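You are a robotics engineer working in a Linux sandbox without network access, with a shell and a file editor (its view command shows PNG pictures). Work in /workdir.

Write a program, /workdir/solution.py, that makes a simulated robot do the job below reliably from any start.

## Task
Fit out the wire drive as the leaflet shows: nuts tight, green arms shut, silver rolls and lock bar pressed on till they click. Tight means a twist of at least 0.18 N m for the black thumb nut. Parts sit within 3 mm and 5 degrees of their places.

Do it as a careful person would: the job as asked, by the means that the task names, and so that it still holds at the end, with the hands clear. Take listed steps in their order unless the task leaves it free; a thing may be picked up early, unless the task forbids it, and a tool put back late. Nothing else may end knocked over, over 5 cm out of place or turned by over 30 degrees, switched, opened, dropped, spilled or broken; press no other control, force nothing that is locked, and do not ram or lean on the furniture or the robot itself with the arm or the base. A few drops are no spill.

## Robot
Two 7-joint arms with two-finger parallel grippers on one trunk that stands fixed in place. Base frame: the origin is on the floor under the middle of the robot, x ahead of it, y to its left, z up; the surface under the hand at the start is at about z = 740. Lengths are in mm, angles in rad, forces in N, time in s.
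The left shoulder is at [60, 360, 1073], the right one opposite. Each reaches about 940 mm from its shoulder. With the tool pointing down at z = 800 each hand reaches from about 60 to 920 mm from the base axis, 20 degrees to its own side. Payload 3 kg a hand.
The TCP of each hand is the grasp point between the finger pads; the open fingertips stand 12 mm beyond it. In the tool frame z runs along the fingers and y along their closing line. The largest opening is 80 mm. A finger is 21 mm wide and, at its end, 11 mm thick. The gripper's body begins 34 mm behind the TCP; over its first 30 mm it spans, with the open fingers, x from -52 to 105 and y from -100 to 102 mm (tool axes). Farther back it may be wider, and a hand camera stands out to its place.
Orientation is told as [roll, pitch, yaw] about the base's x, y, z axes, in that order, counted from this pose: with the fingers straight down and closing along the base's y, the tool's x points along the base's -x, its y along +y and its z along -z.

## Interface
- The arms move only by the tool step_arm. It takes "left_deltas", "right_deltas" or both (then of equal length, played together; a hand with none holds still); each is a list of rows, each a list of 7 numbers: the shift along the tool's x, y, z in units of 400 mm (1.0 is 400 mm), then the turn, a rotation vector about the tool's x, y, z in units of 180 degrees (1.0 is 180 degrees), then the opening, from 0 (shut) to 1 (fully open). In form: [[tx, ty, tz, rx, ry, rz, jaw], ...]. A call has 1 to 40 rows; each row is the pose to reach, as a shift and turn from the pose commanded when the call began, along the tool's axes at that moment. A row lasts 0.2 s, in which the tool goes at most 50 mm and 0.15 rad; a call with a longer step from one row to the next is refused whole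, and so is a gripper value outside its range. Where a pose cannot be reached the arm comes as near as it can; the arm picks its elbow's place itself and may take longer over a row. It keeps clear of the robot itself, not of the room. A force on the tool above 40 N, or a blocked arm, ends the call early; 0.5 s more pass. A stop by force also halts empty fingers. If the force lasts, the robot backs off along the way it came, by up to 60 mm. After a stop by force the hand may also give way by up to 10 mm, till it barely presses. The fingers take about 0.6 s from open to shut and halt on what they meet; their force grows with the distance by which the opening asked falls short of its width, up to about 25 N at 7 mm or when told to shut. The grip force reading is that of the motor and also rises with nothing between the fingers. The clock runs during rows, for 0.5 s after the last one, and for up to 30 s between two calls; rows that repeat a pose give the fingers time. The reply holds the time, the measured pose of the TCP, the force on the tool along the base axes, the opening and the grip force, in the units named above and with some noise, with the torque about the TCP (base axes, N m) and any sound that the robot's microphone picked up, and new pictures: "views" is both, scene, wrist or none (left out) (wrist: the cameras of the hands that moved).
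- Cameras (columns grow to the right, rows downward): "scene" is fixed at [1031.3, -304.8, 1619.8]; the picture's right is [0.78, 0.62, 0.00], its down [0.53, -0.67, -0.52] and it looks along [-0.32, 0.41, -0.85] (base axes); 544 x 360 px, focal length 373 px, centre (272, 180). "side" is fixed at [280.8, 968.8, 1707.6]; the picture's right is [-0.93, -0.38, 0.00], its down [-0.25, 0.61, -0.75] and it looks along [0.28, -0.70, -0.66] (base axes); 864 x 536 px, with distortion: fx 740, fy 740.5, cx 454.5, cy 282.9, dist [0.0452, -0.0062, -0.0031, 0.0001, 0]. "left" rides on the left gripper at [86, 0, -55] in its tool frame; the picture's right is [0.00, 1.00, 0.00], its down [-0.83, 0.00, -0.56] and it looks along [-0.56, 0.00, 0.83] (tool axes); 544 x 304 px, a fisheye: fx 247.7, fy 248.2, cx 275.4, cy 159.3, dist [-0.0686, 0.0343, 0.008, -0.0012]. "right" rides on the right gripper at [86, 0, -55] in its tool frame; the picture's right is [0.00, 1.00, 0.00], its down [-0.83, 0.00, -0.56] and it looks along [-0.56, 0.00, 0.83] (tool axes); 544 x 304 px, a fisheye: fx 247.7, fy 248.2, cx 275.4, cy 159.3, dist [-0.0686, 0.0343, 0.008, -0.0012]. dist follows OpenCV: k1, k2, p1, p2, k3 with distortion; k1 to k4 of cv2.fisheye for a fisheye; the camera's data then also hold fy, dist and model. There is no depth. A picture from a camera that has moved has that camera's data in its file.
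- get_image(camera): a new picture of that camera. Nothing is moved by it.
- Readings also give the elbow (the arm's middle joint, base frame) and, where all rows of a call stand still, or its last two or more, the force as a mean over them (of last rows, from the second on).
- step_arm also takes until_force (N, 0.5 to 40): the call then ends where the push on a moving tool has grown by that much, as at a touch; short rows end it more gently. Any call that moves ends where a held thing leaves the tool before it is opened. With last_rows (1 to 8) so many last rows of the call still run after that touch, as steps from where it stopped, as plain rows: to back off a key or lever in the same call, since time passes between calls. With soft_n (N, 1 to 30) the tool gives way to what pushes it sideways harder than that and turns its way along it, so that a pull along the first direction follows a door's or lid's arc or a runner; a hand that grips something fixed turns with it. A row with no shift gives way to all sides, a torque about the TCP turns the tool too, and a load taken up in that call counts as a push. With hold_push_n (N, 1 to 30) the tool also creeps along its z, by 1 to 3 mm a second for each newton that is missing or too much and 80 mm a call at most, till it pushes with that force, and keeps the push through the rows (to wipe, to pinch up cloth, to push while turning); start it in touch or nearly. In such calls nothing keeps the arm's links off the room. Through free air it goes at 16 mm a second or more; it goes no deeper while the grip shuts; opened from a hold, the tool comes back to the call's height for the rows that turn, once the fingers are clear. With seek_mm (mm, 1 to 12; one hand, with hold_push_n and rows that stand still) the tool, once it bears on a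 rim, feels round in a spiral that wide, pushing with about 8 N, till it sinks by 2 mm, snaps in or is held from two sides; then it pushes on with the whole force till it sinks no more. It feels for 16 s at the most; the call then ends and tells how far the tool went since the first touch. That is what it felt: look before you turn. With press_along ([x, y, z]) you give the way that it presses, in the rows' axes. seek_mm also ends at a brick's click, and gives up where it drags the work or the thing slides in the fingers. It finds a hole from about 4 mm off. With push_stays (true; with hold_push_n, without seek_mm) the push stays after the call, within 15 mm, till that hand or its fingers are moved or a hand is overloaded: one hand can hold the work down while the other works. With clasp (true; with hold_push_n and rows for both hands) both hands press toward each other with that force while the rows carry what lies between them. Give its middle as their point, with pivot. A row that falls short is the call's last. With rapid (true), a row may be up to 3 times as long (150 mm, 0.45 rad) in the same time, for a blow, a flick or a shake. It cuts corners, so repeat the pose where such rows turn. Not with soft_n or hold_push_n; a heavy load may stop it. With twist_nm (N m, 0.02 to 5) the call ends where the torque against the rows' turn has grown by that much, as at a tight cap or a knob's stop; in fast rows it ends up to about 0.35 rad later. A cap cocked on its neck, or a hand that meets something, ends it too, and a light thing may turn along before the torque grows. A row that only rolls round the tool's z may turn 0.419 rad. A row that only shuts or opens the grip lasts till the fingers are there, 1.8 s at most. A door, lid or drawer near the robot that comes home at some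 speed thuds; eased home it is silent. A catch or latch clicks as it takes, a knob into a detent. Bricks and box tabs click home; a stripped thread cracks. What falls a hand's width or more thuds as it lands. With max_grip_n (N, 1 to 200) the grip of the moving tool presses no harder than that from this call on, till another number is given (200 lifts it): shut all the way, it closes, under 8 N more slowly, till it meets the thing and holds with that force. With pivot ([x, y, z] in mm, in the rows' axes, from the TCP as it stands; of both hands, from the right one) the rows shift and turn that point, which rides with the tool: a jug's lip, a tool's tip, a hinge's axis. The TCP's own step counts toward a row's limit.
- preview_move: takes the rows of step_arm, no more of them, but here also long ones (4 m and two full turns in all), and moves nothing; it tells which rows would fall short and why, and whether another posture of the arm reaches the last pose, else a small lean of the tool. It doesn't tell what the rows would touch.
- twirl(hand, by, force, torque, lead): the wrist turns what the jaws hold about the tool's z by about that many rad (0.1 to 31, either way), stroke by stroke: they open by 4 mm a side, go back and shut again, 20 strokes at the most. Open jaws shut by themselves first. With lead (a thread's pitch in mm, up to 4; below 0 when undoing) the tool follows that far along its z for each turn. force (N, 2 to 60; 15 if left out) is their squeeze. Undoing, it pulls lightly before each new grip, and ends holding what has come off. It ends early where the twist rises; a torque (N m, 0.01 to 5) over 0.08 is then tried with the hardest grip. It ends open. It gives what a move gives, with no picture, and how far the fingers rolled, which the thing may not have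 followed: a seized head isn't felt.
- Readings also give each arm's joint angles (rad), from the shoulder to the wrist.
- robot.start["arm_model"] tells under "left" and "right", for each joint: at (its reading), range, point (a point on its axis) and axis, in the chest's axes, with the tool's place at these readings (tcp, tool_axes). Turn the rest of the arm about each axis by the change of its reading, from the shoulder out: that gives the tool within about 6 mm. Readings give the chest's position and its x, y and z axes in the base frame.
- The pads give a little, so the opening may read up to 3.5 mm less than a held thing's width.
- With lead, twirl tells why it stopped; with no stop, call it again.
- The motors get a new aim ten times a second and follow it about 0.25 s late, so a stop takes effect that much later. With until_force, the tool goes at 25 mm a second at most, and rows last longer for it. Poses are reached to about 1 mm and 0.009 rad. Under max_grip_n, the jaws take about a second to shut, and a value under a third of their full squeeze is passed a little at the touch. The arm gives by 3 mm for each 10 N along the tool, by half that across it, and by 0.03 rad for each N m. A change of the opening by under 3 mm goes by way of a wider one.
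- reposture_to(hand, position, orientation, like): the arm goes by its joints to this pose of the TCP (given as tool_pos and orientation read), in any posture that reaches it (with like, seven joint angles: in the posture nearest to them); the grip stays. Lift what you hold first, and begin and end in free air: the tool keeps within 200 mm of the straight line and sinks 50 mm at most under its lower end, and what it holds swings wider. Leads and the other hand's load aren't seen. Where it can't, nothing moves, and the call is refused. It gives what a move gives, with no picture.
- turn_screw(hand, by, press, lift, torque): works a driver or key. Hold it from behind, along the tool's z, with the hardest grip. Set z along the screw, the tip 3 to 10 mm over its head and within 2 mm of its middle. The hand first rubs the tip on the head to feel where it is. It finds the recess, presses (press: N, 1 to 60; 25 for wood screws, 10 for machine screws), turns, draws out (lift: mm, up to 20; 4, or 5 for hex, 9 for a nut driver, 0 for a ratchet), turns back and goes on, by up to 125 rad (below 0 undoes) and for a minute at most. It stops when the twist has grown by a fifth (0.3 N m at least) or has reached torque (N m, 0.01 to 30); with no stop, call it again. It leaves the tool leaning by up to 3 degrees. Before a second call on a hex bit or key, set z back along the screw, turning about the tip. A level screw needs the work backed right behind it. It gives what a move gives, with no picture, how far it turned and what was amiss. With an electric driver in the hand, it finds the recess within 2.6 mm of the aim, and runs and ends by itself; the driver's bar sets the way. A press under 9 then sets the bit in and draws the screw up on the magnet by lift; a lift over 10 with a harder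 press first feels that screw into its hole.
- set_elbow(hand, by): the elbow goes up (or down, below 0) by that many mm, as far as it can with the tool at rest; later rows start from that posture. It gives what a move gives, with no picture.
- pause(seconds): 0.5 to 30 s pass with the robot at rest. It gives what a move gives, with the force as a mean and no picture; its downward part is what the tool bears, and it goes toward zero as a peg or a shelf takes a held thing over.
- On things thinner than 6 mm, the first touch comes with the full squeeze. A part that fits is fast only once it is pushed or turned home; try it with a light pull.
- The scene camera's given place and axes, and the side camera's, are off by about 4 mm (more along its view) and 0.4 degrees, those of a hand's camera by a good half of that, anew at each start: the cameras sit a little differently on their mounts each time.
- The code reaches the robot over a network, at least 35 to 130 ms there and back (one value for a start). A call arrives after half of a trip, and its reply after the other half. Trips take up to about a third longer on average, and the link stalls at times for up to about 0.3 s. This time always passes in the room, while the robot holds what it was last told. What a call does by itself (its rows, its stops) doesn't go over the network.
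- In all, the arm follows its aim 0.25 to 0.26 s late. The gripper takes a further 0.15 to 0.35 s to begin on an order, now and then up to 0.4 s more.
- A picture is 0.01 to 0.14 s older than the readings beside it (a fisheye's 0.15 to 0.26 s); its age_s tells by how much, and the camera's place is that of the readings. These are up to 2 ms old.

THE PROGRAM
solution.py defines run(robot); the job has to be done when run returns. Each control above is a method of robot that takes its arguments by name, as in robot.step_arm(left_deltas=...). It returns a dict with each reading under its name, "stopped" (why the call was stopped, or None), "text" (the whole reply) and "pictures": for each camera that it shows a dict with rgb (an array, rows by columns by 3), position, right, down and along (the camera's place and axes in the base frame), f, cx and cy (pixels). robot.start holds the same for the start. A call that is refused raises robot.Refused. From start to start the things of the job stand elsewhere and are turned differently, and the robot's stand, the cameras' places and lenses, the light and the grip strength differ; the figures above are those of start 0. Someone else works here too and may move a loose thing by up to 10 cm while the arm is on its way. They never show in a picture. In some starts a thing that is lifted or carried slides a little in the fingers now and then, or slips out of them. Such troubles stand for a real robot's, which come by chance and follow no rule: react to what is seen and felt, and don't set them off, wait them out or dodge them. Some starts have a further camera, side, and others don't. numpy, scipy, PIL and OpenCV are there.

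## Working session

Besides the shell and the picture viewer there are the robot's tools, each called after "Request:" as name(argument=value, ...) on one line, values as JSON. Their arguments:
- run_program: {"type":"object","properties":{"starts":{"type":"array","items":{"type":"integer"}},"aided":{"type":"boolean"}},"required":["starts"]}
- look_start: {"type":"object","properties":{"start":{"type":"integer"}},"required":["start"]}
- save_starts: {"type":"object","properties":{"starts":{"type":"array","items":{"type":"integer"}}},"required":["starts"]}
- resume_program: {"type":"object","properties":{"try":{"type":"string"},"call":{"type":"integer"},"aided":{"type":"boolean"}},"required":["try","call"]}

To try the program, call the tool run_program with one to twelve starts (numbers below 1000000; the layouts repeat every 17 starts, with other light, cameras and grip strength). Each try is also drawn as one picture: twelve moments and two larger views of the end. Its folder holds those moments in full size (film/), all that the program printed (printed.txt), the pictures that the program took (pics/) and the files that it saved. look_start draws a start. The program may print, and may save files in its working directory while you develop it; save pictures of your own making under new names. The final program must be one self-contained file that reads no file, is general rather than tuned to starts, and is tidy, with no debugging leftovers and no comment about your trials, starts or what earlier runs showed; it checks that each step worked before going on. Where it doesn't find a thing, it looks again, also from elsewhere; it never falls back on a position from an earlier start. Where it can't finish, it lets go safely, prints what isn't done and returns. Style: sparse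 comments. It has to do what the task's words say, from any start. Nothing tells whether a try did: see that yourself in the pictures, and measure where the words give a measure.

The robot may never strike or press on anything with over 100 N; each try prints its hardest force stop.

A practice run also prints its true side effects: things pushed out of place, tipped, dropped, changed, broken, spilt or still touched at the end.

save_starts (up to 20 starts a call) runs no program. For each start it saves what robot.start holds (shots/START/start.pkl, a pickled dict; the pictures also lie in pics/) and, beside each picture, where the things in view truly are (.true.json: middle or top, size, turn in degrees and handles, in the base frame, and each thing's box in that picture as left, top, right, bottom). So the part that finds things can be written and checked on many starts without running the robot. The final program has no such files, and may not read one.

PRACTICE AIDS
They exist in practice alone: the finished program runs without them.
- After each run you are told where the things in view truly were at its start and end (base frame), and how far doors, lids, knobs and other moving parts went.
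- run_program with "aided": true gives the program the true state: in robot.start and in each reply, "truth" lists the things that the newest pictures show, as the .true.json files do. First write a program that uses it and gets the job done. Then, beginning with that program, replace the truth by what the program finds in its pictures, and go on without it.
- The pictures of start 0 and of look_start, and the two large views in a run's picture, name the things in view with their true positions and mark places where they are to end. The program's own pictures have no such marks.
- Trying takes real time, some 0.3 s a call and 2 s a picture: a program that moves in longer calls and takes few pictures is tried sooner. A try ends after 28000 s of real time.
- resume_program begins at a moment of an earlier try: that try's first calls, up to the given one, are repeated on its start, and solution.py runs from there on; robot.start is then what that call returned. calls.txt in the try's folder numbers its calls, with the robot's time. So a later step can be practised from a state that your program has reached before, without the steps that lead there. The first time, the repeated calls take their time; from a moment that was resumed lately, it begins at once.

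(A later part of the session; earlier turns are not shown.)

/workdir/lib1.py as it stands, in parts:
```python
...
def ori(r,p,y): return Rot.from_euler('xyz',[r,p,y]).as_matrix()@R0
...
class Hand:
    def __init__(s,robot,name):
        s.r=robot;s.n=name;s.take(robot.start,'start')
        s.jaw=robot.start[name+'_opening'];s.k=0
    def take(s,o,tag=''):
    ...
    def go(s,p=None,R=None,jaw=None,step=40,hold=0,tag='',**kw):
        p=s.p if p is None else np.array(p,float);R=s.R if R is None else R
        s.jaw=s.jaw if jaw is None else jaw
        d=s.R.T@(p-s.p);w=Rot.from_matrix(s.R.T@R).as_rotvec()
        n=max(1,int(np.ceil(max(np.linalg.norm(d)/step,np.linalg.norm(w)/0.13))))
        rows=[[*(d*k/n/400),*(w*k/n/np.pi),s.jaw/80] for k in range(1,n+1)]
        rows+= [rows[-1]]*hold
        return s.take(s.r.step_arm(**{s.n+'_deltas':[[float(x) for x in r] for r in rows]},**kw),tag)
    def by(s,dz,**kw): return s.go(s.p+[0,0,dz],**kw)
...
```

View /workdir/v/a.png

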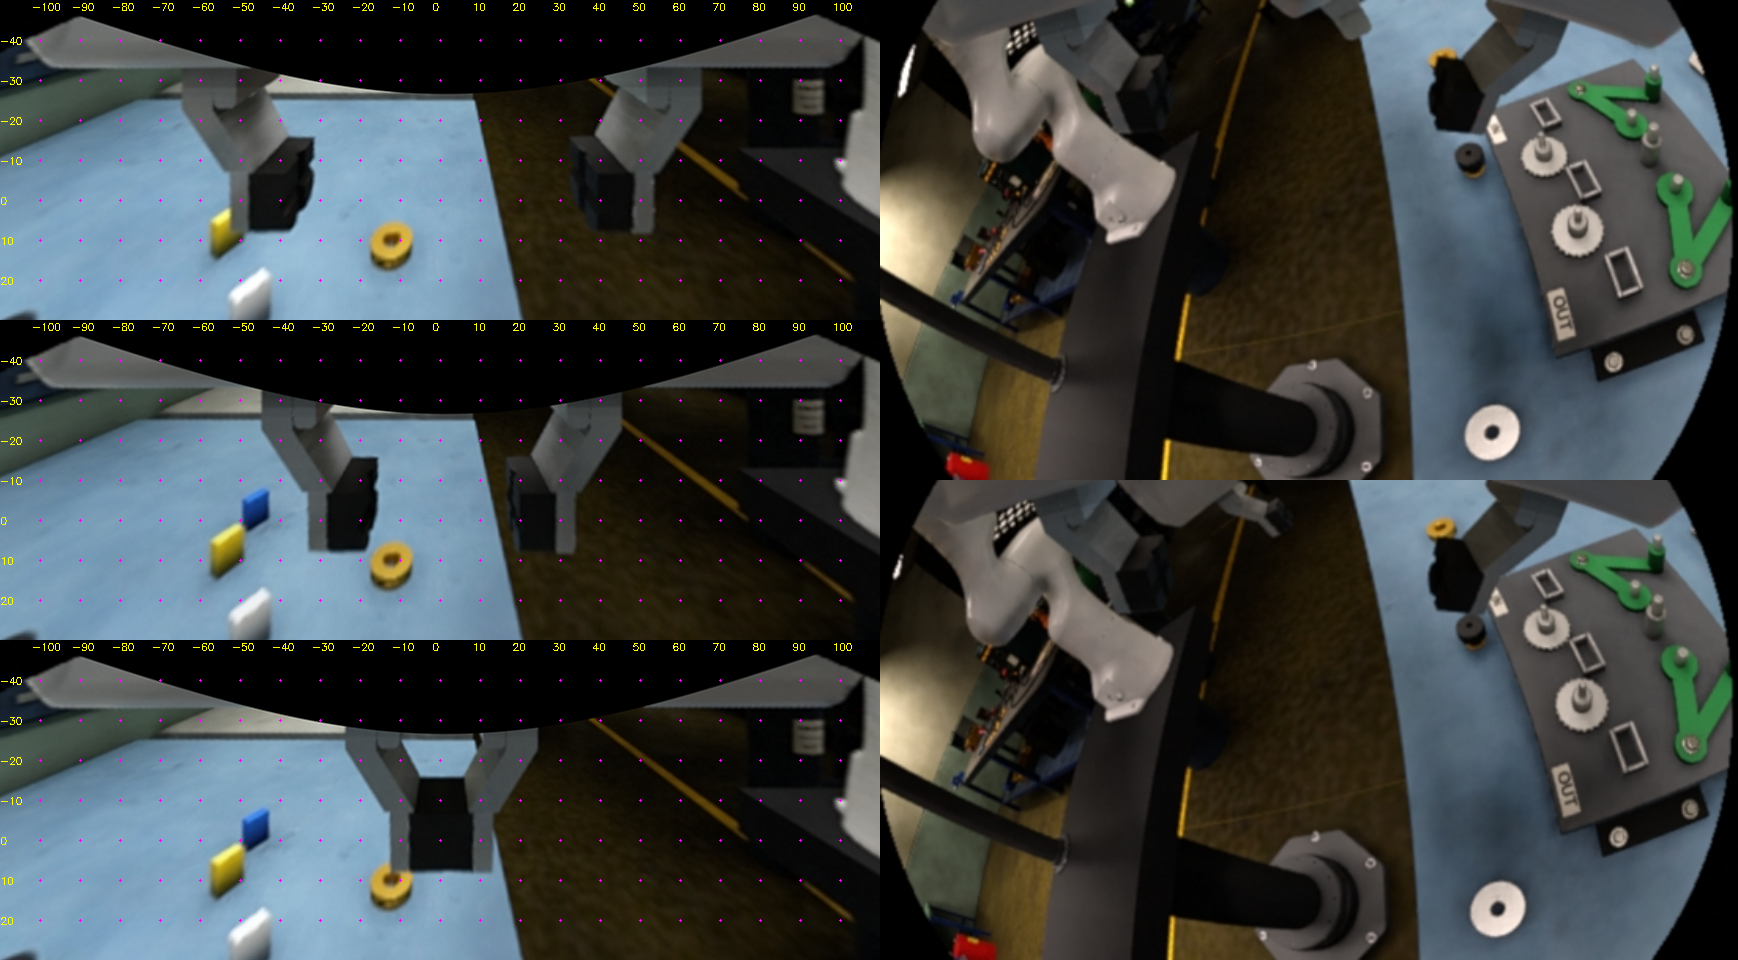

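```bash
cd /workdir && cat lib1.py > solution.py; cat >> solution.py <<'E'
def run(robot):
    H=Hand(robot,'right')
    def probe(x,y,yaw,jaw,z0=790,pitch=0):
        H.go([x,y,830],ori(0,pitch,yaw),jaw=jaw,hold=2)
        H.go([x,y,z0],hold=1)
        H.go([x,y,745],step=2,until_force=4)
        H.by(-1.5,hold=3,tag=f'probe {x} {y} yaw {yaw:.2f} jaw {jaw}')
        H.go([x,y,830])
    H.go([650,-150,900])
    for d,j in [(130,0),(130,50),(95,0),(80,0),(70,0),(60,0),(50,0),(69,54),(69,38),(80,70)]:
        probe(678,-64.4-d,0,j)
    for d in (45,35): probe(678,-64.4-d,np.pi/2,0)
    for d in (110,100,90): probe(678,-64.4-d,-np.pi/2,0)
E
```

```text
(no output)
```

Request:
run_program(starts=[10], aided=true)

```text
start 10: the program crashed; ended at 0 s after 1 calls; force stops 0; side effects: none; picture: runs/007_start10/film.png
truly, at the start (base frame, mm): gold drive roll middle [703.0, 258.0, 746.0], turned -112.0 degrees; gold drive roll middle [670.0, 341.0, 746.0], turned -106.0 degrees; blue wire guide middle [813.0, 400.0, 757.0], turned -121.0 degrees; yellow wire guide middle [734.0, 332.0, 757.0], turned -98.0 degrees; white wire guide middle [849.0, 279.0, 757.0], turned -96.0 degrees; black thumb nut middle [803.0, 263.0, 752.0], turned -92.0 degrees; silver pressure roll middle [622.0, -128.0, 746.0], turned -60.0 degrees; black thumb nut middle [803.0, 347.0, 752.0], turned -69.0 degrees; silver pressure roll middle [661.0, -279.0, 746.0], turned -111.0 degrees; red lock bar middle [898.0, -193.0, 748.0], turned -80.0 degrees; right pressure arm middle [789.0, -12.0, 787.0], turned to 45.0 degrees (shut 0.0, open 45.0); left pressure arm middle [789.0, 112.0, 787.0], turned to 45.0 degrees (shut 0.0, open 45.0)
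truly, at the end (base frame, mm): gold drive roll middle [703.0, 258.0, 746.0], turned -112.0 degrees; gold drive roll middle [670.0, 341.0, 746.0], turned -106.0 degrees; blue wire guide middle [813.0, 400.0, 757.0], turned -121.0 degrees; yellow wire guide middle [734.0, 332.0, 757.0], turned -98.0 degrees; white wire guide middle [849.0, 279.0, 757.0], turned -96.0 degrees; black thumb nut middle [803.0, 263.0, 752.0], turned -92.0 degrees; silver pressure roll middle [622.0, -128.0, 746.0], turned -60.0 degrees; black thumb nut middle [803.0, 347.0, 752.0], turned -69.0 degrees; silver pressure roll middle [661.0, -279.0, 746.0], turned -111.0 degrees; red lock bar middle [898.0, -193.0, 748.0], turned -80.0 degrees; right pressure arm middle [789.0, -12.0, 787.0], turned to 45.0 degrees (shut 0.0, open 45.0); left pressure arm middle [789.0, 112.0, 787.0], turned to 45.0 degrees (shut 0.0, open 45.0)
truly, parts that move: right pressure arm turns from 0 (shut) to 45 (open) degrees: 45 at the start, 45 to 45 on the way, 45 at the end; left pressure arm turns from 0 (shut) to 45 (open) degrees: 45 at the start, 45 to 45 on the way, 45 at the end
0.0 start [ 579.4 -127.8 1052.3] [0.0, 0.0, 0.0] F [-0.1, -0.1, -0.4] T [0.01, -0.03, -0.01] o 80.2 0.0  
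Traceback (most recent call last):
  File "solution.py", line 55, in run
    H.go([650,-150,900])
    ~~~~^^^^^^^^^^^^^^^^
  File "solution.py", line 23, in go
    return s.take(s.r.step_arm(**{s.n+'_deltas':[[float(x) for x in r] for r in rows]},**kw),tag)
                  ~~~~~~~~~~~~^^^^^^^^^^^^^^^^^^^^^^^^^^^^^^^^^^^^^^^^^^^^^^^^^^^^^^^^^^^^^^
Refused: 1.0025 is not a number from 0 to 1
```

```bash
cd /workdir && sed -i "s/s.jaw=robot.start\[name+'_opening'\]/s.jaw=min(80,robot.start[name+'_opening'])/" lib1.py solution.py
```

```text
(no output)
```

Request:
run_program(starts=[10], aided=true)

```text
start 10: the program ran to its end; ended at 149 s after 76 calls; force stops 0; side effects: none; picture: runs/008_start10/film.png
truly, at the start (base frame, mm): gold drive roll middle [703.0, 258.0, 746.0], turned -112.0 degrees; gold drive roll middle [670.0, 341.0, 746.0], turned -106.0 degrees; blue wire guide middle [813.0, 400.0, 757.0], turned -121.0 degrees; yellow wire guide middle [734.0, 332.0, 757.0], turned -98.0 degrees; white wire guide middle [849.0, 279.0, 757.0], turned -96.0 degrees; black thumb nut middle [803.0, 263.0, 752.0], turned -92.0 degrees; silver pressure roll middle [622.0, -128.0, 746.0], turned -60.0 degrees; black thumb nut middle [803.0, 347.0, 752.0], turned -69.0 degrees; silver pressure roll middle [661.0, -279.0, 746.0], turned -111.0 degrees; red lock bar middle [898.0, -193.0, 748.0], turned -80.0 degrees; right pressure arm middle [789.0, -12.0, 787.0], turned to 45.0 degrees (shut 0.0, open 45.0); left pressure arm middle [789.0, 112.0, 787.0], turned to 45.0 degrees (shut 0.0, open 45.0)
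truly, at the end (base frame, mm): gold drive roll middle [703.0, 258.0, 746.0], turned -112.0 degrees; gold drive roll middle [670.0, 341.0, 746.0], turned -106.0 degrees; blue wire guide middle [813.0, 400.0, 757.0], turned -121.0 degrees; yellow wire guide middle [734.0, 332.0, 757.0], turned -98.0 degrees; white wire guide middle [849.0, 279.0, 757.0], turned -96.0 degrees; black thumb nut middle [803.0, 263.0, 752.0], turned -92.0 degrees; silver pressure roll middle [622.0, -128.0, 746.0], turned -60.0 degrees; black thumb nut middle [803.0, 347.0, 752.0], turned -69.0 degrees; silver pressure roll middle [661.0, -279.0, 746.0], turned -111.0 degrees; red lock bar middle [898.0, -193.0, 748.0], turned -80.0 degrees; right pressure arm middle [789.0, -12.0, 787.0], turned to 45.0 degrees (shut 0.0, open 45.0); left pressure arm middle [789.0, 112.0, 787.0], turned to 45.0 degrees (shut 0.0, open 45.0); leaflet middle [987.0, 88.0, 873.0], turned -89.0 degrees
truly, parts that move: right pressure arm turns from 0 (shut) to 45 (open) degrees: 45 at the start, 45 to 45 on the way, 45 at the end; left pressure arm turns from 0 (shut) to 45 (open) degrees: 45 at the start, 45 to 45 on the way, 45 at the end
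0.0 start [ 579.4 -127.8 1052.3] [0.0, 0.0, 0.0] F [-0.1, -0.1, -0.4] T [0.01, -0.03, -0.01] o 80.2 0.0  
10.3 probe 678 -194.4 yaw 0.00 jaw 0 [ 677.7 -194.4  752. ] [0.0, 0.0, 0.002] F [-1.4, 0.0, 4.5] T [-0.03, 0.07, 0.01] o 0.2 31.0  
19.7 probe 678 -194.4 yaw 0.00 jaw 50 [ 678.7 -194.5  752. ] [0.0, 0.0, -0.007] F [-1.9, 0.5, 4.0] T [0.02, 0.04, 0.03] o 49.6 0.1  
29.6 probe 678 -159.4 yaw 0.00 jaw 0 [ 677.4 -158.3  752. ] [-0.002, 0.0, 0.003] F [-0.3, -0.2, 2.4] T [0.02, 0.01, 0.04] o 0.0 31.4  
39.1 probe 678 -144.4 yaw 0.00 jaw 0 [ 678.3 -144.5  752. ] [-0.002, 0.0, 0.002] F [-1.1, -0.4, 2.5] T [0.02, 0.02, -0.01] o 0.0 31.2  
48.2 probe 678 -134.4 yaw 0.00 jaw 0 [ 677.8 -134.4  754.8] [0.005, -0.005, 0.002] F [-0.3, 1.0, 2.7] T [0.2, 0.01, -0.06] o 0.0 30.5  
57.2 probe 678 -124.4 yaw 0.00 jaw 0 [ 678.1 -124.5  755.9] [0.009, 0.002, -0.007] F [0.7, 1.0, 2.1] T [0.12, 0.0, 0.0] o 0.0 30.7  
66.2 probe 678 -114.4 yaw 0.00 jaw 0 [ 678.1 -114.5  756.5] [0.005, 0.004, 0.002] F [0.2, 0.8, 2.6] T [0.12, 0.02, 0.01] o 0.0 30.9  
75.1 probe 678 -133.4 yaw 0.00 jaw 54 [ 677.6 -133.4  754.9] [0.004, -0.005, 0.002] F [-0.5, -1.4, 3.2] T [0.18, -0.04, 0.0] o 53.7 0.2  
84.1 probe 678 -133.4 yaw 0.00 jaw 38 [ 678.2 -133.2  754.8] [0.007, 0.002, 0.002] F [0.5, 0.0, 1.2] T [0.18, 0.0, -0.01] o 38.0 0.1  
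93.6 probe 678 -144.4 yaw 0.00 jaw 70 [ 678.7 -145.4  751.8] [0.0, 0.001, 0.002] F [0.2, 0.0, 2.2] T [-0.06, -0.01, -0.01] o 70.1 0.1  
105.2 probe 678 -109.4 yaw 1.57 jaw 0 [ 676.7 -108.9  751.9] [-0.003, 0.004, 1.565] F [-0.7, 0.4, 2.2] T [0.03, 0.02, -0.01] o 0.0 30.7  
114.7 probe 678 -99.4 yaw 1.57 jaw 0 [678.2 -99.6 752.2] [0.0, -0.002, 1.574] F [-2.4, -0.4, 4.1] T [0.0, 0.01, -0.04] o 0.0 31.1  
130.3 probe 678 -174.4 yaw -1.57 jaw 0 [ 677.9 -173.9  752.1] [-0.002, 0.0, -1.665] F [0.0, -0.9, 2.0] T [0.0, -0.03, 0.0] o 0.0 30.9  
139.3 probe 678 -164.4 yaw -1.57 jaw 0 [ 677.6 -165.1  751.9] [-0.002, 0.0, -1.665] F [-0.6, -0.8, 2.4] T [0.02, -0.03, -0.01] o 0.0 31.2  
148.2 probe 678 -154.4 yaw -1.57 jaw 0 [ 678.1 -155.   751.9] [0.002, 0.0, -1.657] F [-1.3, -0.2, 4.2] T [-0.02, 0.02, -0.01] o 0.0 31.0
```

```bash
cd /workdir && cat > lib2.py <<'E'
import numpy as np, cv2, pickle
from scipy.spatial.transform import Rotation as Rot
np.set_printoptions(precision=2,suppress=True,linewidth=200)
R0=np.diag([-1.,1,-1])
def ori(r,p,y): return Rot.from_euler('xyz',[r,p,y]).as_matrix()@R0
SKIP=('time_s','left_','right_','chest','left joints','right joints','stops so far','stopped in')
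class Hand:
    def __init__(s,robot,name):
        s.r=robot;s.n=name;s.take(robot.start,'start');s.cp,s.cR=s.p,s.R
        s.jaw=np.clip(robot.start[name+'_opening'],0,80)
    def take(s,o,tag='',gain=1):
        s.last=o;n=s.n
        s.p=np.array(o[n+'_tool_pos'],float);s.R=ori(*o[n+'_orientation'])
        if gain==1: s.cp,s.cR=s.p,s.R
        else:
            s.cp=s.cp+gain*(s.p-s.cp);s.cR=s.cR@Rot.from_rotvec(gain*Rot.from_matrix(s.cR.T@s.R).as_rotvec()).as_matrix()
        if tag: print(f"{o['time_s']:.1f}",tag,s.p,o[n+'_orientation'],'F',o[n+'_wrist_force'],'T',o[n+'_ft_torque'],'o',o[n+'_opening'],o[n+'_gripper_force'],(o['stopped'] or '')[:90],[l for l in o['text'].split('\n') if not l.startswith(SKIP)] or '')
        return o
    def go(s,p=None,R=None,jaw=None,step=40,hold=0,tag='',turn=.13,**kw):
        p=s.cp if p is None else np.array(p,float);R=s.cR if R is None else R
        s.jaw=s.jaw if jaw is None else jaw
        d=s.cR.T@(p-s.cp);w=Rot.from_matrix(s.cR.T@R).as_rotvec()
        n=max(1,int(np.ceil(max(np.linalg.norm(d)/step,np.linalg.norm(w)/turn))))
        f=np.arange(1,n+1)/n
        if step>=20 and n>1: f=np.r_[f[:-1],1-.4/n,1-.1/n,1]
        rows=[[*(d*k/400),*(w*k/np.pi),s.jaw/80] for k in f]
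        rows+= [rows[-1]]*hold
        o=s.r.step_arm(**{s.n+'_deltas':[[float(x) for x in r] for r in rows]},**kw)
        s.cp,s.cR=p,R
        off=np.linalg.norm(np.array(o[s.n+'_tool_pos'])-p)
        return s.take(o,tag or ('!!' if off>3 else ''),1 if o['stopped'] or off>3 or 'hold_push_n' in kw or 'soft_n' in kw else .3)
    def by(s,dz,**kw): return s.go(s.cp+[0,0,dz],**kw)
    def pic(s,name):
        o=s.go(hold=1,views='wrist')
        o['pose']=(s.p,s.R)
        pickle.dump(o,open(name+'.pkl','wb'))
        return o
    def truth(s,name):
        o=s.r.get_image(camera='scene')
        r=[t for t in o['truth'] if name in t['name']]
        print('   truth',[(t['centre'],t.get('yaw'),t.get('tilt'),t.get('now')) for t in r])
        return r
    def pick(s,x,y,z,yaw,w,name,pitch=0):
        R=ori(0,pitch,yaw)
        s.go([s.cp[0],s.cp[1],max(s.cp[2],860)])
        if pitch: s.go([x-120,y,860],R)
        s.go([x,y,z+50],R,jaw=w+14)
        s.pic(name+'_pre')
        s.go([x,y,z+8]);s.go([x,y,z],step=3,until_force=8,tag='down')
        s.go(jaw=0,hold=2,tag='grip')
        s.go([x,y,z+60],tag='lift')
        s.pic(name+'_held')
    def put(s,x,y,z,w):
        s.go([x,y,z+60]);s.go([x,y,z+6]);s.go([x,y,z-3],step=3,until_force=3,tag='put');s.go(jaw=w+14,hold=2);s.by(60)
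    def insert(s,x,y,z0,z1,yaw,name,f=5):
        R=ori(0,0,yaw)
        s.go([s.cp[0],s.cp[1],865]);s.go([x,y,865],R);s.go([x,y,z0],tag='above')
        s.pic(name+'_over')
        s.go([x,y,z1],step=3,until_force=f,tag='ins')
E
cat lib2.py > solution.py; cat >> solution.py <<'E'
def run(robot):
    L=Hand(robot,'left');Rr=Hand(robot,'right')
    H=Rr
    H.go([650,-130,900],jaw=0)
    for x,d in [(660,70),(660,55)]:
        y=-64.4-d
        H.go([x,y,790],hold=1)
        H.go([x,y,745],step=2,until_force=4)
        H.by(-1.5,hold=3,tag=f'probe {x} {y}')
        H.go([x,y,830])
    Rr.go([450,-450,1000])
    L.go([600,280,900])
    for i,(src,y) in enumerate([((670,233),86),((651,325),14)]):
        L.pick(*src,753.5,-0.6,40,f'gold{i}')
        L.insert(694.7,y,824,794,-1.5,f'gold{i}')
        L.go(jaw=50,hold=2,tag='open');L.by(50)
    L.truth('gold')
    L.pick(898,238,760,0,28,'nutfar',pitch=-0.36)
    L.put(660,300,760,28)
    n=L.truth('nut')
    for i,(t,y) in enumerate(zip(n,(86,14))):
        L.pick(*t['centre'][:2],761,0,28,f'nut{i}')
        L.insert(694.7,y,838,820,0,f'nut{i}',4)
        L.go(hold=3,hold_push_n=4,tag='push')
        for k in range(3):
            o=L.take(robot.twirl(hand='left',by=31,force=15,torque=0.25,lead=1.0),'twirl')
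            L.truth('nut')
            if o['stopped'] or 'rose' in o['text'] or 'tight' in o['text']: break
        L.jaw=42
        L.by(50)
        L.go(R=ori(0,0,0)) if abs(L.last['left_orientation'][2])<1.7 else (L.go(R=ori(0,0,-1.6)),L.go(R=ori(0,0,0)))
E
```

```text
(no output)
```

Request:
run_program(starts=[0], aided=true)

```text
start 0: the program ran to its end; ended at 459 s after 102 calls; force stops 0; side effects: none; picture: runs/009_start0/film.png
truly, at the start (base frame, mm): gold drive roll middle [670.0, 233.0, 746.0], turned -106.0 degrees; gold drive roll middle [651.0, 325.0, 746.0], turned -126.0 degrees; blue wire guide middle [817.0, 384.0, 757.0], turned -59.0 degrees; yellow wire guide middle [809.0, 328.0, 757.0], turned -64.0 degrees; white wire guide middle [745.0, 261.0, 757.0], turned -56.0 degrees; black thumb nut middle [633.0, 138.0, 752.0], turned -82.0 degrees; silver pressure roll middle [604.0, -101.0, 746.0], turned -110.0 degrees; black thumb nut middle [898.0, 238.0, 752.0], turned -95.0 degrees; silver pressure roll middle [640.0, -203.0, 746.0], turned -99.0 degrees; red lock bar middle [821.0, -116.0, 748.0], turned -112.0 degrees; right pressure arm middle [789.0, -12.0, 787.0], turned to 45.0 degrees (shut 0.0, open 45.0); left pressure arm middle [789.0, 112.0, 787.0], turned to 45.0 degrees (shut 0.0, open 45.0)
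truly, at the end (base frame, mm): gold drive roll middle [694.0, 86.0, 792.0], turned -157.0 degrees; gold drive roll middle [695.0, 14.0, 792.0], turned -177.0 degrees; blue wire guide middle [817.0, 384.0, 757.0], turned -59.0 degrees; yellow wire guide middle [809.0, 328.0, 757.0], turned -64.0 degrees; white wire guide middle [745.0, 261.0, 757.0], turned -56.0 degrees; black thumb nut middle [694.0, 86.0, 810.0], turned -157.0 degrees; silver pressure roll middle [604.0, -101.0, 746.0], turned -110.0 degrees; black thumb nut middle [695.0, 14.0, 810.0], turned -109.0 degrees; silver pressure roll middle [640.0, -203.0, 746.0], turned -99.0 degrees; red lock bar middle [821.0, -116.0, 748.0], turned -112.0 degrees; right pressure arm middle [789.0, -12.0, 787.0], turned to 45.0 degrees (shut 0.0, open 45.0); left pressure arm middle [789.0, 112.0, 787.0], turned to 45.0 degrees (shut 0.0, open 45.0); leaflet middle [1028.0, -37.0, 873.0], turned -88.0 degrees
truly, parts that move: right pressure arm turns from 0 (shut) to 45 (open) degrees: 45 at the start, 45 to 45 on the way, 45 at the end; left pressure arm turns from 0 (shut) to 45 (open) degrees: 45 at the start, 45 to 45 on the way, 45 at the end
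4.   86.  824.7] [0.001, 0.0, 0.0] F [-1.8, 1.2, -1.4] T [-0.02, -0.02, -0.01] o 27.1 25.0  
174.6 twirl [694.8  85.6 822.6] [-0.012, -0.005, 2.085] F [1.1, 0.2, -0.7] T [-0.01, -0.04, 0.0] o 42.1 0.1  ['fingers rolled: 19.897', 'strokes: 7']
   truth [([694.0, 86.0, 813.0], -140.0, 0, None), ([660.0, 300.0, 752.0], -95.0, 0, None)]
237.4 twirl [694.5  86.1 820.6] [-0.009, 0.004, 2.077] F [-0.2, 0.7, 0.8] T [-0.01, 0.04, -0.01] o 42.1 0.0  ['fingers rolled: 15.708', 'strokes: 6']
   truth [([695.0, 86.0, 810.0], 41.0, 0, None), ([660.0, 300.0, 752.0], -95.0, 0, None)]
272.1 twirl [694.6  86.1 820.1] [0.007, 0.007, -1.436] F [0.0, 0.5, 0.3] T [-0.02, -0.01, 0.0] o 42.0 0.0 the twist at the wrist rose to the torque asked for ['fingers rolled: 3.211', 'strokes: 4', 'stopped: the twist at the wrist rose to the torque asked for']
   truth [([694.0, 86.0, 810.0], -157.0, 0, None), ([660.0, 300.0, 752.0], -95.0, 0, None)]
283.5 down [660.  299.9 760.3] [0.0, -0.002, -0.002] F [0.0, 0.3, -0.2] T [0.0, 0.02, -0.02] o 42.0 0.0  
285.1 grip [660.1 299.9 760.2] [0.0, -0.002, -0.002] F [0.1, -0.3, -0.1] T [0.0, -0.06, 0.0] o 27.4 24.9  
286.4 lift [660.  300.4 820.9] [0.0, -0.002, -0.002] F [0.2, 0.2, 0.0] T [0.02, -0.01, 0.01] o 27.4 25.3  
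292.3 above [694.3  13.3 838.6] [0.0, -0.002, -0.003] F [-0.8, 0.1, -1.3] T [0.01, 0.02, -0.01] o 27.4 24.5  
295.4 ins [695.   14.1 824.2] [0.0, -0.002, -0.002] F [-0.2, -0.5, 0.1] T [0.01, 0.0, -0.03] o 27.4 24.7 stopped in row 7 (left hand): the force on the tool changed by as much as was asked; the c 
296.7 push [695.   14.1 824.2] [0.0, -0.002, -0.003] F [-3.3, -0.3, 3.7] T [0.02, 0.05, -0.01] o 27.4 25.4  
361.3 twirl [694.2  14.2 821.5] [0.009, -0.005, 2.089] F [1.1, -0.2, 0.3] T [0.02, -0.01, 0.01] o 42.2 0.0  ['fingers rolled: 19.897', 'strokes: 7']
   truth [([694.0, 86.0, 810.0], -157.0, 0, None), ([695.0, 14.0, 813.0], -155.0, 0, None)]
423.6 twirl [694.7  13.4 820.4] [-0.003, -0.014, 2.086] F [-0.2, -1.2, -0.3] T [0.01, 0.0, 0.01] o 42.2 0.0  ['fingers rolled: 15.708', 'strokes: 6']
   truth [([694.0, 86.0, 810.0], -157.0, 0, None), ([695.0, 14.0, 810.0], 23.0, 0, None)]
450.5 twirl [693.8  14.  820.3] [-0.009, -0.002, 3.013] F [0.1, 1.0, -0.4] T [0.03, 0.02, 0.0] o 42.1 0.0 the twist at the wrist rose to the torque asked for ['fingers rolled: 2.566', 'strokes: 3', 'stopped: the twist at the wrist rose to the torque asked for']
   truth [([694.0, 86.0, 810.0], -157.0, 0, None), ([695.0, 14.0, 810.0], -109.0, 0, None)]
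```

```bash
cd /workdir; cut -c1-330 runs/009_start0/printed.txt | head -36; tail -3 runs/009_start0/calls.txt
```

```text
0.0 start [ 523.1  293.9 1090.5] [0.0, 0.0, 0.0] F [0.1, -0.2, -0.7] T [-0.02, -0.01, 0.0] o 80.0 0.0  
0.0 start [ 617.5 -213.2 1080.4] [0.0, 0.0, 0.0] F [0.9, 0.5, -0.8] T [-0.01, -0.01, 0.0] o 80.0 0.1  
8.6 !! [ 659.4 -133.9  754.8] [0.003, 0.0, -0.002] F [0.3, 0.1, -0.3] T [0.02, -0.01, 0.0] o 0.1 19.7 stopped in row 20 (right hand): the force on the tool changed by as much as was asked; the 
10.0 probe 660 -134.4 [ 659.4 -133.8  754.5] [0.007, 0.0, -0.002] F [-0.4, 0.3, 1.7] T [0.14, -0.01, 0.01] o 0.1 19.6  
17.3 !! [ 660.1 -119.5  756.4] [0.004, 0.0, -0.003] F [-0.1, -0.3, 0.6] T [0.03, -0.01, 0.0] o 0.1 19.7 stopped in row 19 (right hand): the force on the tool changed by as much as was asked; the 
18.7 probe 660 -119.4 [ 659.7 -119.7  756.2] [0.007, 0.0, -0.001] F [-1.0, -0.3, 2.5] T [0.11, 0.01, 0.01] o 0.1 19.8  
31.8 down [670.9 232.8 753.8] [0.002, 0.003, -0.601] F [-0.4, 1.1, 0.2] T [0.01, -0.01, 0.01] o 53.9 0.0  
33.4 grip [670.6 233.3 753.8] [0.0, 0.003, -0.601] F [-1.0, 1.2, -0.1] T [-0.04, 0.01, 0.02] o 38.9 25.4  
34.7 lift [668.1 233.1 813.1] [0.002, 0.003, -0.601] F [0.5, 0.1, -1.3] T [-0.01, -0.02, -0.01] o 38.9 24.6  
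40.9 above [695.7  86.7 825.3] [0.005, -0.004, -1.496] F [0.2, -0.4, -0.7] T [-0.03, 0.01, -0.01] o 38.9 25.2  
44.6 ins [694.5  85.4 799.7] [0.005, -0.004, -1.496] F [-0.1, -0.1, 0.1] T [0.01, -0.02, -0.02] o 38.9 25.2 stopped in row 11 (left hand): the force on the tool changed by as much as was asked; the  
46.0 open [694.   86.1 799.8] [0.005, -0.004, -1.496] F [-0.8, -0.9, -0.1] T [0.01, 0.01, 0.02] o 49.7 0.2  
54.1 down [651.8 324.9 754.1] [0.0, 0.007, -0.607] F [-0.4, -0.2, 0.3] T [-0.02, 0.0, 0.03] o 53.5 0.1  
55.7 grip [651.4 325.1 754.2] [0.0, 0.007, -0.607] F [-0.6, 1.5, -0.3] T [0.06, -0.01, 0.02] o 39.3 25.3  
57.1 lift [651.3 324.2 813.4] [0.0, 0.007, -0.607] F [0.6, -0.9, -1.2] T [0.02, -0.01, 0.01] o 39.3 25.2  
63.4 above [695.3  14.7 824.4] [0.003, -0.002, -1.496] F [-0.1, 0.3, -1.1] T [-0.03, 0.05, 0.0] o 39.3 24.9  
67.2 ins [694.8  13.2 800.3] [0.003, -0.002, -1.496] F [-0.1, -0.6, 0.1] T [0.0, 0.01, 0.0] o 39.3 25.4 stopped in row 11 (left hand): the force on the tool changed by as much as was asked; the  
68.6 open [695.3  13.7 800.2] [0.003, -0.002, -1.496] F [0.1, -0.6, -0.5] T [-0.01, 0.0, -0.01] o 50.2 0.0  
   truth [([694.0, 86.0, 792.0], -157.0, 0, None), ([695.0, 14.0, 792.0], -177.0, 0, None)]
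79.6 down [898.4 238.3 760.7] [0.002, -0.358, 0.0] F [-0.2, 0.0, -0.4] T [0.0, 0.0, 0.03] o 42.0 0.1  
81.0 grip [898.3 237.8 761.2] [0.002, -0.358, 0.0] F [-0.9, -0.1, 2.5] T [0.01, 0.02, 0.03] o 27.1 24.6  
82.3 lift [897.8 238.3 820.1] [0.0, -0.358, 0.0] F [0.2, 0.0, -1.6] T [0.0, 0.0, 0.02] o 27.1 25.4  
88.4 put [660.4 299.7 761.2] [0.002, -0.358, 0.0] F [0.4, -0.3, 0.2] T [0.0, 0.03, 0.03] o 27.1 25.0 stopped in row 3 (left hand): the force on the tool changed by as much as was asked; the c 
   truth [([633.0, 138.0, 752.0], -82.0, 0, None), ([660.0, 300.0, 752.0], -95.0, 0, None)]
97.8 down [632.4 137.2 760.6] [-0.004, -0.005, -0.002] F [0.2, -0.2, -0.6] T [-0.02, 0.0, 0.01] o 41.9 0.0  
99.8 grip [632.5 137.3 760.7] [-0.004, -0.005, -0.002] F [0.1, -0.3, 0.2] T [-0.03, -0.01, 0.0] o 27.1 25.6  
101.2 lift [632.9 137.8 821.2] [-0.004, -0.005, 0.0] F [0.3, 0.2, -0.2] T [-0.02, 0.0, 0.03] o 27.1 25.1  
105.9 above [696.3  86.6 837.7] [0.0, -0.004, 0.0] F [0.1, 0.4, 0.7] T [-0.01, 0.01, -0.02] o 27.1 25.6  
108.4 ins [694.8  85.7 830.3] [0.001, 0.0, 0.0] F [-0.2, -0.4, -0.1] T [0.01, 0.03, 0.0] o 27.1 24.5 stopped in row 4 (left hand): the force on the tool changed by as much as was asked; the c 
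109.8 push [694.   86.  824.7] [0.001, 0.0, 0.0] F [-1.8, 1.2, -1.4] T [-0.02, -0.02, -0.01] o 27.1 25.0  
174.6 twirl [694.8  85.6 822.6] [-0.012, -0.005, 2.085] F [1.1, 0.2, -0.7] T [-0.01, -0.04, 0.0] o 42.1 0.1  ['fingers rolled: 19.897', 'strokes: 7']
   truth [([694.0, 86.0, 813.0], -140.0, 0, None), ([660.0, 300.0, 752.0], -95.0, 0, None)]
237.4 twirl [694.5  86.1 820.6] [-0.009, 0.004, 2.077] F [-0.2, 0.7, 0.8] T [-0.01, 0.04, -0.01] o 42.1 0.0  ['fingers rolled: 15.708', 'strokes: 6']
   truth [([695.0, 86.0, 810.0], 41.0, 0, None), ([660.0, 300.0, 752.0], -95.0, 0, None)]
272.1 twirl [694.6  86.1 820.1] [0.007, 0.007, -1.436] F [0.0, 0.5, 0.3] T [-0.02, -0.01, 0.0] o 42.0 0.0 the twist at the wrist rose to the torque asked for ['fingers rolled: 3.211', 'strokes: 4', 'stopped: the twist at the wrist rose to the torque asked for']
   truth [([694.0, 86.0, 810.0], -157.0, 0, None), ([660.0, 300.0, 752.0], -95.0, 0, None)]
100 452.0 s step_arm
101 455.5 s step_arm
102 459.1 s step_arm
```

```bash
cd /workdir && cat lib2.py > solution.py; cat >> solution.py <<'E'
def run(robot):
    L=Hand(robot,'left');Rr=Hand(robot,'right')
    L.go([694.6,14,870],ori(0,0,0.5),jaw=42);L.go([694.6,14,820.5]);L.go(jaw=0,hold=3)
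    for k in range(1,12):
        L.go(R=ori(0,0,0.5-0.06*k),hold=4,tag=f'tw{k}')
        if abs(L.last['left_ft_torque'][2])>0.33: break
    L.go(jaw=42,hold=2);L.by(50);L.truth('nut')
    for n,(x,y,yaw),ty in [('blue',(817,384,-59),130),('yellow',(809,328,-64),50),('white',(745,261,-56),-30)]:
        L.pick(x,y,769,np.radians(yaw),12,n)
        L.insert(715,ty,824,800,-np.pi/2,n)
        L.go(jaw=26,hold=2,tag='open');L.by(50);L.truth(n)
    for s in (1,-1):
        piv=np.array([760,50+s*92])
        def h(a):
            a=np.radians(a);c,q=np.cos(a),np.sin(a)
            u,v=18.6,-68
            return np.r_[piv+[u*c-v*q,s*(u*q+v*c)],810]
        L.go([*h(45)[:2],860],ori(0,0,-np.pi/2),jaw=30)
        L.go(h(45),tag='at handle');L.go(jaw=0,hold=3,tag='grip')
        for a in [42,38,33,28,23,18,13,9,6,4,2,0,-2,-4]:
            L.go(h(a),hold=3,tag=f'arm {a}')
            if np.linalg.norm(L.last['left_wrist_force'])>12: break
        L.go(jaw=26,hold=2,tag='open');L.by(50);L.truth('arm')
E
```

```text
(no output)
```

Request:
resume_program(try="009_start0", call=102, aided=true)

```text
start 0: the program ran to its end; ended at 481 s after 94 calls; force stops 0; side effects: none; picture: runs/010_start0/film.png
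truly, at the start (base frame, mm): gold drive roll middle [670.0, 233.0, 746.0], turned -106.0 degrees; gold drive roll middle [651.0, 325.0, 746.0], turned -126.0 degrees; blue wire guide middle [817.0, 384.0, 757.0], turned -59.0 degrees; yellow wire guide middle [809.0, 328.0, 757.0], turned -64.0 degrees; white wire guide middle [745.0, 261.0, 757.0], turned -56.0 degrees; black thumb nut middle [633.0, 138.0, 752.0], turned -82.0 degrees; silver pressure roll middle [604.0, -101.0, 746.0], turned -110.0 degrees; black thumb nut middle [898.0, 238.0, 752.0], turned -95.0 degrees; silver pressure roll middle [640.0, -203.0, 746.0], turned -99.0 degrees; red lock bar middle [821.0, -116.0, 748.0], turned -112.0 degrees; right pressure arm middle [789.0, -12.0, 787.0], turned to 45.0 degrees (shut 0.0, open 45.0); left pressure arm middle [789.0, 112.0, 787.0], turned to 45.0 degrees (shut 0.0, open 45.0)
truly, at the end (base frame, mm): gold drive roll middle [694.0, 86.0, 792.0], turned -157.0 degrees; gold drive roll middle [694.0, 14.0, 792.0], turned -177.0 degrees; blue wire guide middle [715.0, 130.0, 799.0], turned -90.0 degrees; yellow wire guide middle [715.0, 50.0, 797.0], turned -90.0 degrees; white wire guide middle [715.0, -28.0, 797.0], turned -90.0 degrees; black thumb nut middle [695.0, 86.0, 810.0], turned 22.0 degrees; silver pressure roll middle [604.0, -101.0, 746.0], turned -110.0 degrees; black thumb nut middle [669.0, 56.0, 792.0], turned 34.0 degrees; silver pressure roll middle [640.0, -203.0, 746.0], turned -99.0 degrees; red lock bar middle [821.0, -116.0, 748.0], turned -112.0 degrees; right pressure arm middle [777.0, -4.0, 787.0], turned to 25.9 degrees (shut 0.0, open 45.0); left pressure arm middle [782.0, 106.0, 787.0], turned to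 33.1 degrees (shut 0.0, open 45.0); leaflet middle [1028.0, -37.0, 873.0], turned -88.0 degrees
truly, parts that move: right pressure arm turns from 0 (shut) to 45 (open) degrees: 45 at the start, 25.9 to 45 on the way, 25.9 at the end; left pressure arm turns from 0 (shut) to 45 (open) degrees: 45 at the start, 33.1 to 45 on the way, 33.1 at the end
812.7  70.5 859.6] [0.004, 0.002, -1.572] F [0.5, 0.6, -0.1] T [0.01, -0.02, -0.01] o 0.0 19.5  ['left hand out of reach, approached as far as the arm can: row 1 (row 1: the arm is stretched; short by 29.0 mm and 0.0 rad)']
461.0 arm 38 [812.6  69.3 857.9] [0.005, 0.002, -1.571] F [0.0, -0.4, -0.4] T [-0.02, 0.01, -0.03] o 0.0 20.1  ['left hand out of reach, approached as far as the arm can: row 1 (row 1: the arm is stretched; short by 28.0 mm and 0.0 rad)']
462.0 arm 33 [812.2  66.4 856.5] [0.009, 0.002, -1.571] F [-0.7, 0.7, 0.4] T [-0.01, 0.02, -0.01] o 0.0 19.9  ['left hand out of reach, approached as far as the arm can: row 1 (row 1: the arm is stretched; short by 24.0 mm and 0.0 rad)']
463.4 arm 28 [809.6  58.7 848.7] [0.01, -0.002, -1.569] F [0.2, -0.3, 0.4] T [-0.01, -0.01, 0.02] o 0.0 19.0  ['left hand out of reach, approached as far as the arm can: row 1 (row 1: the arm is stretched; short by 26.0 mm and 0.0 rad)']
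464.6 arm 23 [807.2  52.2 841.9] [0.012, -0.002, -1.571] F [-0.6, -0.6, -0.6] T [-0.01, 0.0, 0.04] o 0.0 19.7  ['left hand out of reach, approached as far as the arm can: row 1 (row 1: the arm is stretched; short by 20.0 mm and 0.0 rad)']
465.8 arm 18 [800.   35.5 825.4] [0.016, -0.003, -1.573] F [-0.6, 0.2, -0.8] T [-0.03, 0.02, 0.02] o 0.0 19.1  ['left hand out of reach, approached as far as the arm can: row 2 (row 2: the arm is stretched; short by 15.0 mm and 0.0 rad)']
467.2 arm 13 [793.2  22.1 810.8] [0.017, -0.003, -1.573] F [0.0, 1.5, 1.5] T [0.0, 0.03, 0.02] o 0.0 19.3  
468.6 arm 9 [788.9  22.2 811. ] [0.014, -0.005, -1.573] F [0.1, -4.0, 2.3] T [-0.05, 0.0, 0.05] o 0.0 19.3  
470.0 arm 6 [785.9  24.  811. ] [0.016, -0.005, -1.571] F [0.0, -2.1, 2.8] T [-0.06, 0.01, 0.06] o 0.0 19.2  
471.4 arm 4 [782.6  25.2 810.7] [0.014, -0.003, -1.571] F [0.7, -2.6, 3.4] T [-0.05, 0.04, 0.05] o 0.0 19.5  
472.7 arm 2 [781.2  25.5 810.7] [0.016, -0.003, -1.571] F [1.3, -1.8, 2.4] T [-0.04, 0.0, 0.04] o 0.0 19.5  
474.1 arm 0 [778.5  26.2 810.8] [0.014, -0.005, -1.571] F [-0.2, -3.3, 2.8] T [-0.07, 0.0, 0.03] o 0.0 19.1  
475.5 arm -2 [776.7  26.8 811. ] [0.014, -0.003, -1.571] F [0.1, -1.6, 3.9] T [-0.03, 0.02, 0.01] o 0.0 19.5  
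476.9 arm -4 [773.8  27.  810.9] [0.016, -0.005, -1.569] F [1.3, -1.3, 5.0] T [-0.04, 0.02, 0.05] o 0.0 18.8  
479.3 open [773.6  27.2 811.3] [0.014, -0.003, -1.571] F [0.5, 0.0, 0.6] T [-0.01, -0.02, -0.03] o 25.8 0.0  
   truth [([777.0, -4.0, 787.0], None, None, 25.9), ([782.0, 106.0, 787.0], None, None, 33.1)]
```

```bash
cd /workdir; ls runs; cut -c1-250 runs/010*/printed.txt | head -50; tail -3 runs/010*/calls.txt
```

```text
002_start0
003_start0
004_start0
005_start0
006_start0
007_start10
008_start10
009_start0
010_start0
350.8 start [695.6  12.5 881.2] [-0.002, -0.01, 2.112] F [0.5, 0.7, -0.4] T [0.01, -0.01, 0.01] o 42.3 0.0  ['left hand out of reach, approached as far as the arm can: row 13 (row 13: joint 7 at its end (1 is at the shoulder); short by 0.0 mm and 0.0
350.8 start [ 451.  -450.4 1001. ] [0.0, 0.0, -0.002] F [-0.1, 0.2, -1.4] T [0.01, -0.01, -0.02] o 0.0 20.1  ['left hand out of reach, approached as far as the arm can: row 13 (row 13: joint 7 at its end (1 is at the shoulder); short by 0.0 mm and 0.
359.4 tw1 [694.7  14.1 820.8] [-0.003, 0.0, 0.442] F [2.9, -2.4, -0.4] T [0.01, 0.01, 0.07] o 5.5 24.9  
361.0 tw2 [694.8  14.1 820.8] [-0.004, 0.0, 0.377] F [-0.3, 0.0, 0.1] T [-0.02, 0.0, 0.06] o 5.4 25.2  
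362.5 tw3 [694.8  14.1 820.8] [-0.003, 0.0, 0.321] F [-0.1, -0.4, 1.1] T [0.0, -0.03, 0.03] o 5.4 24.5  
364.1 tw4 [694.8  14.1 820.8] [-0.004, 0.0, 0.258] F [1.0, -0.5, -0.3] T [0.0, -0.01, 0.08] o 5.4 25.0  
365.7 tw5 [694.8  14.  820.8] [0.003, 0.003, 0.199] F [-0.6, -0.3, 0.8] T [0.0, 0.01, 0.14] o 5.4 25.2  
367.3 tw6 [694.9  14.1 820.8] [-0.003, 0.0, 0.14] F [0.7, 0.6, 2.7] T [0.03, 0.03, 0.07] o 5.4 25.2  
368.9 tw7 [694.9  14.  820.8] [0.002, 0.004, 0.08] F [0.1, -0.9, 2.3] T [0.02, 0.0, 0.02] o 5.3 25.1  
370.5 tw8 [694.8  14.  820.7] [0.002, 0.003, 0.021] F [-0.2, -0.2, 0.7] T [-0.01, 0.03, 0.07] o 5.3 25.2  
372.1 tw9 [694.8  14.  820.7] [-0.003, -0.002, -0.038] F [-0.1, 0.2, 0.5] T [-0.04, -0.01, 0.06] o 5.3 25.3  
373.6 tw10 [694.7  14.  820.8] [-0.005, -0.002, -0.097] F [3.0, -1.8, -0.3] T [-0.06, -0.01, 0.09] o 5.3 25.1  
375.2 tw11 [694.8  14.  820.7] [-0.003, 0.0, -0.16] F [-0.9, -0.5, 2.8] T [-0.05, 0.04, -0.02] o 5.3 24.9  
   truth [([695.0, 86.0, 810.0], 22.0, 0, None), ([669.0, 56.0, 792.0], 34.0, 180, None)]
385.6 down [817.9 384.9 769. ] [0.0, 0.006, -1.035] F [0.0, 0.1, 0.0] T [-0.05, 0.02, 0.0] o 26.3 0.0  
387.2 grip [817.8 384.9 769. ] [0.0, 0.006, -1.035] F [-1.1, -0.7, 0.0] T [0.02, 0.04, 0.03] o 11.5 24.8  
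388.6 lift [817.1 383.5 828.8] [0.0, 0.006, -1.035] F [0.0, 0.9, 0.5] T [0.01, 0.01, 0.0] o 11.5 25.0  
394.3 above [716.2 130.2 823.1] [-0.002, -0.004, -1.566] F [0.0, 0.4, -1.0] T [0.01, 0.01, 0.0] o 11.5 24.7  
396.8 ins [715.4 129.1 815.2] [-0.002, -0.004, -1.566] F [0.4, 0.0, -1.1] T [-0.04, -0.01, -0.01] o 11.5 25.4 stopped in row 5 (left hand): the force on the tool changed by as much as was asked; the c 
398.4 open [714.9 129.8 815.2] [-0.002, -0.004, -1.566] F [-0.3, -0.5, -0.3] T [0.0, 0.03, 0.02] o 26.3 0.1  
   truth [([715.0, 130.0, 799.0], -90.0, 9, None)]
406.4 down [808.9 327.5 769.3] [0.006, 0.002, -1.118] F [0.1, -0.2, -0.5] T [-0.01, 0.0, -0.03] o 26.3 0.0  
407.8 grip [808.8 327.6 769.3] [0.006, 0.002, -1.118] F [-0.2, 0.1, -0.3] T [-0.01, -0.03, 0.05] o 11.5 24.7  
409.2 lift [809.6 328.3 828.8] [0.004, 0.002, -1.118] F [0.6, -0.2, 0.2] T [0.0, -0.01, 0.01] o 11.5 24.4  
414.9 above [714.7  49.8 824. ] [-0.003, 0.0, -1.572] F [1.1, -0.4, -0.6] T [-0.01, 0.0, 0.01] o 11.5 24.5  
418.1 ins [715.4  50.4 809.3] [-0.003, 0.0, -1.572] F [-0.5, -0.1, 0.3] T [0.02, 0.04, -0.02] o 11.5 24.8 stopped in row 8 (left hand): the force on the tool changed by as much as was asked; the c 
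419.7 open [715.4  50.4 809.3] [-0.003, 0.0, -1.572] F [-0.2, -0.5, -0.5] T [-0.01, 0.01, 0.01] o 26.5 0.0  
   truth [([715.0, 50.0, 797.0], -90.0, 0, None)]
427.8 down [743.6 261.2 769.8] [0.002, -0.004, -0.976] F [-0.4, 0.3, 0.9] T [-0.02, -0.05, 0.0] o 26.5 0.1  
429.3 grip [743.8 260.7 769.9] [0.002, -0.004, -0.976] F [1.1, 1.1, 0.0] T [0.0, -0.04, 0.0] o 11.0 24.9  
430.8 lift [745.2 260.9 828.1] [0.002, -0.004, -0.976] F [0.1, -0.4, -0.2] T [-0.01, 0.05, 0.0] o 11.0 24.7  
436.6 above [715.1 -29.7 823.8] [0.0, 0.0, -1.572] F [-0.1, -0.3, 0.1] T [-0.01, 0.01, -0.01] o 11.0 24.6  
439.2 ins [715.  -28.3 815.7] [-0.002, 0.0, -1.572] F [-0.3, 1.2, -0.7] T [0.03, 0.04, 0.0] o 11.0 25.2 stopped in row 5 (left hand): the force on the tool changed by as much as was asked; the c 
440.8 open [714.9 -29.9 815.6] [-0.002, 0.0, -1.572] F [0.7, -0.6, 0.2] T [-0.01, -0.02, 0.0] o 26.2 0.1  
   truth [([715.0, -28.0, 797.0], -90.0, 0, None)]
445.8 at handle [821.5 105.9 810.2] [-0.002, 0.0, -1.574] F [0.2, 0.5, 0.2] T [-0.01, 0.02, -0.02] o 30.3 0.2  
447.6 grip [821.6 106.  810.1] [-0.002, 0.0, -1.573] F [0.2, -0.2, -0.7] T [0.05, -0.01, 0.01] o 15.7 25.1  
448.9 arm 42 [820.2 103.7 810.1] [0.003, 0.0, -1.58] F [10.2, -2.9, 0.2] T [0.0, -0.11, -0.21] o 15.7 24.8  
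450.3 arm 38 [817.3  98.6 810.2] [0.003, -0.002, -1.581] F [10.8, -3.1, 0.2] T [-0.06, -0.02, -0.19] o 15.6 25.2  
451.7 arm 33 [812.9  92.7 810.3] [0.005, -0.004, -1.581] F [13.1, -6.7, -0.3] T [-0.09, -0.09, -0.18] o 15.6 24.5  
453.7 open [813.   92.6 810.3] [0.005, -0.004, -1.581] F [-0.1, 0.1, 0.1] T [0.01, -0.01, -0.01] o 25.4 0.1  
   truth [([782.0, 106.0, 787.0], None, None, 33.1), ([789.0, -12.0, 787.0], None, None, 45.0)]
456.3 !! [813.5  73.4 861.1] [0.002, 0.004, -1.571] F [-0.1, -0.3, -0.2] T [0.04, 0.02, 0.0] o 29.7 0.0  ['left hand out of reach, approached as far as the arm can: row 1 (row 1: the arm is stretched; short by 12.0 mm and 0.0 rad)']
457.1 at handle [813.3  72.1 860.9] [0.002, 0.004, -1.573] F [-0.2, -0.3, 0.1] T [-0.03, -0.01, 0.0] o 29.7 0.1  ['left hand out of reach, approached as far as the arm can: row 1 (row 1: the arm is stretched; short by 32.0 mm and 0.0 rad)']
458.9 grip [813.3  72.1 861. ] [0.002, 0.004, -1.573] F [0.2, 0.3, 0.1] T [0.02, -0.01, -0.01] o 0.0 19.7  
459.9 arm 42 [812.7  70.5 859.6] [0.004, 0.002, -1.572] F [0.5, 0.6, -0.1] T [0.01, -0.02, -0.01] o 0.0 19.5  ['left hand out of reach, approached as far as the arm can: row 1 (row 1: the arm is stretched; short by 29.0 mm and 0.0 rad)']
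461.0 arm 38 [812.6  69.3 857.9] [0.005, 0.002, -1.571] F [0.0, -0.4, -0.4] T [-0.02, 0.01, -0.03] o 0.0 20.1  ['left hand out of reach, approached as far as the arm can: row 1 (row 1: the arm is stretched; short by 28.0 mm and 0.0 rad)']
462.0 arm 33 [812.2  66.4 856.5] [0.009, 0.002, -1.571] F [-0.7, 0.7, 0.4] T [-0.01, 0.02, -0.01] o 0.0 19.9  ['left hand out of reach, approached as far as the arm can: row 1 (row 1: the arm is stretched; short by 24.0 mm and 0.0 rad)']
463.4 arm 28 [809.6  58.7 848.7] [0.01, -0.002, -1.569] F [0.2, -0.3, 0.4] T [-0.01, -0.01, 0.02] o 0.0 19.0  ['left hand out of reach, approached as far as the arm can: row 1 (row 1: the arm is stretched; short by 26.0 mm and 0.0 rad)']
464.6 arm 23 [807.2  52.2 841.9] [0.012, -0.002, -1.571] F [-0.6, -0.6, -0.6] T [-0.01, 0.0, 0.04] o 0.0 19.7  ['left hand out of reach, approached as far as the arm can: row 1 (row 1: the arm is stretched; short by 20.0 mm and 0.0 rad)']
194 479.3 s step_arm
195 480.7 s step_arm
196 480.8 s get_image
```

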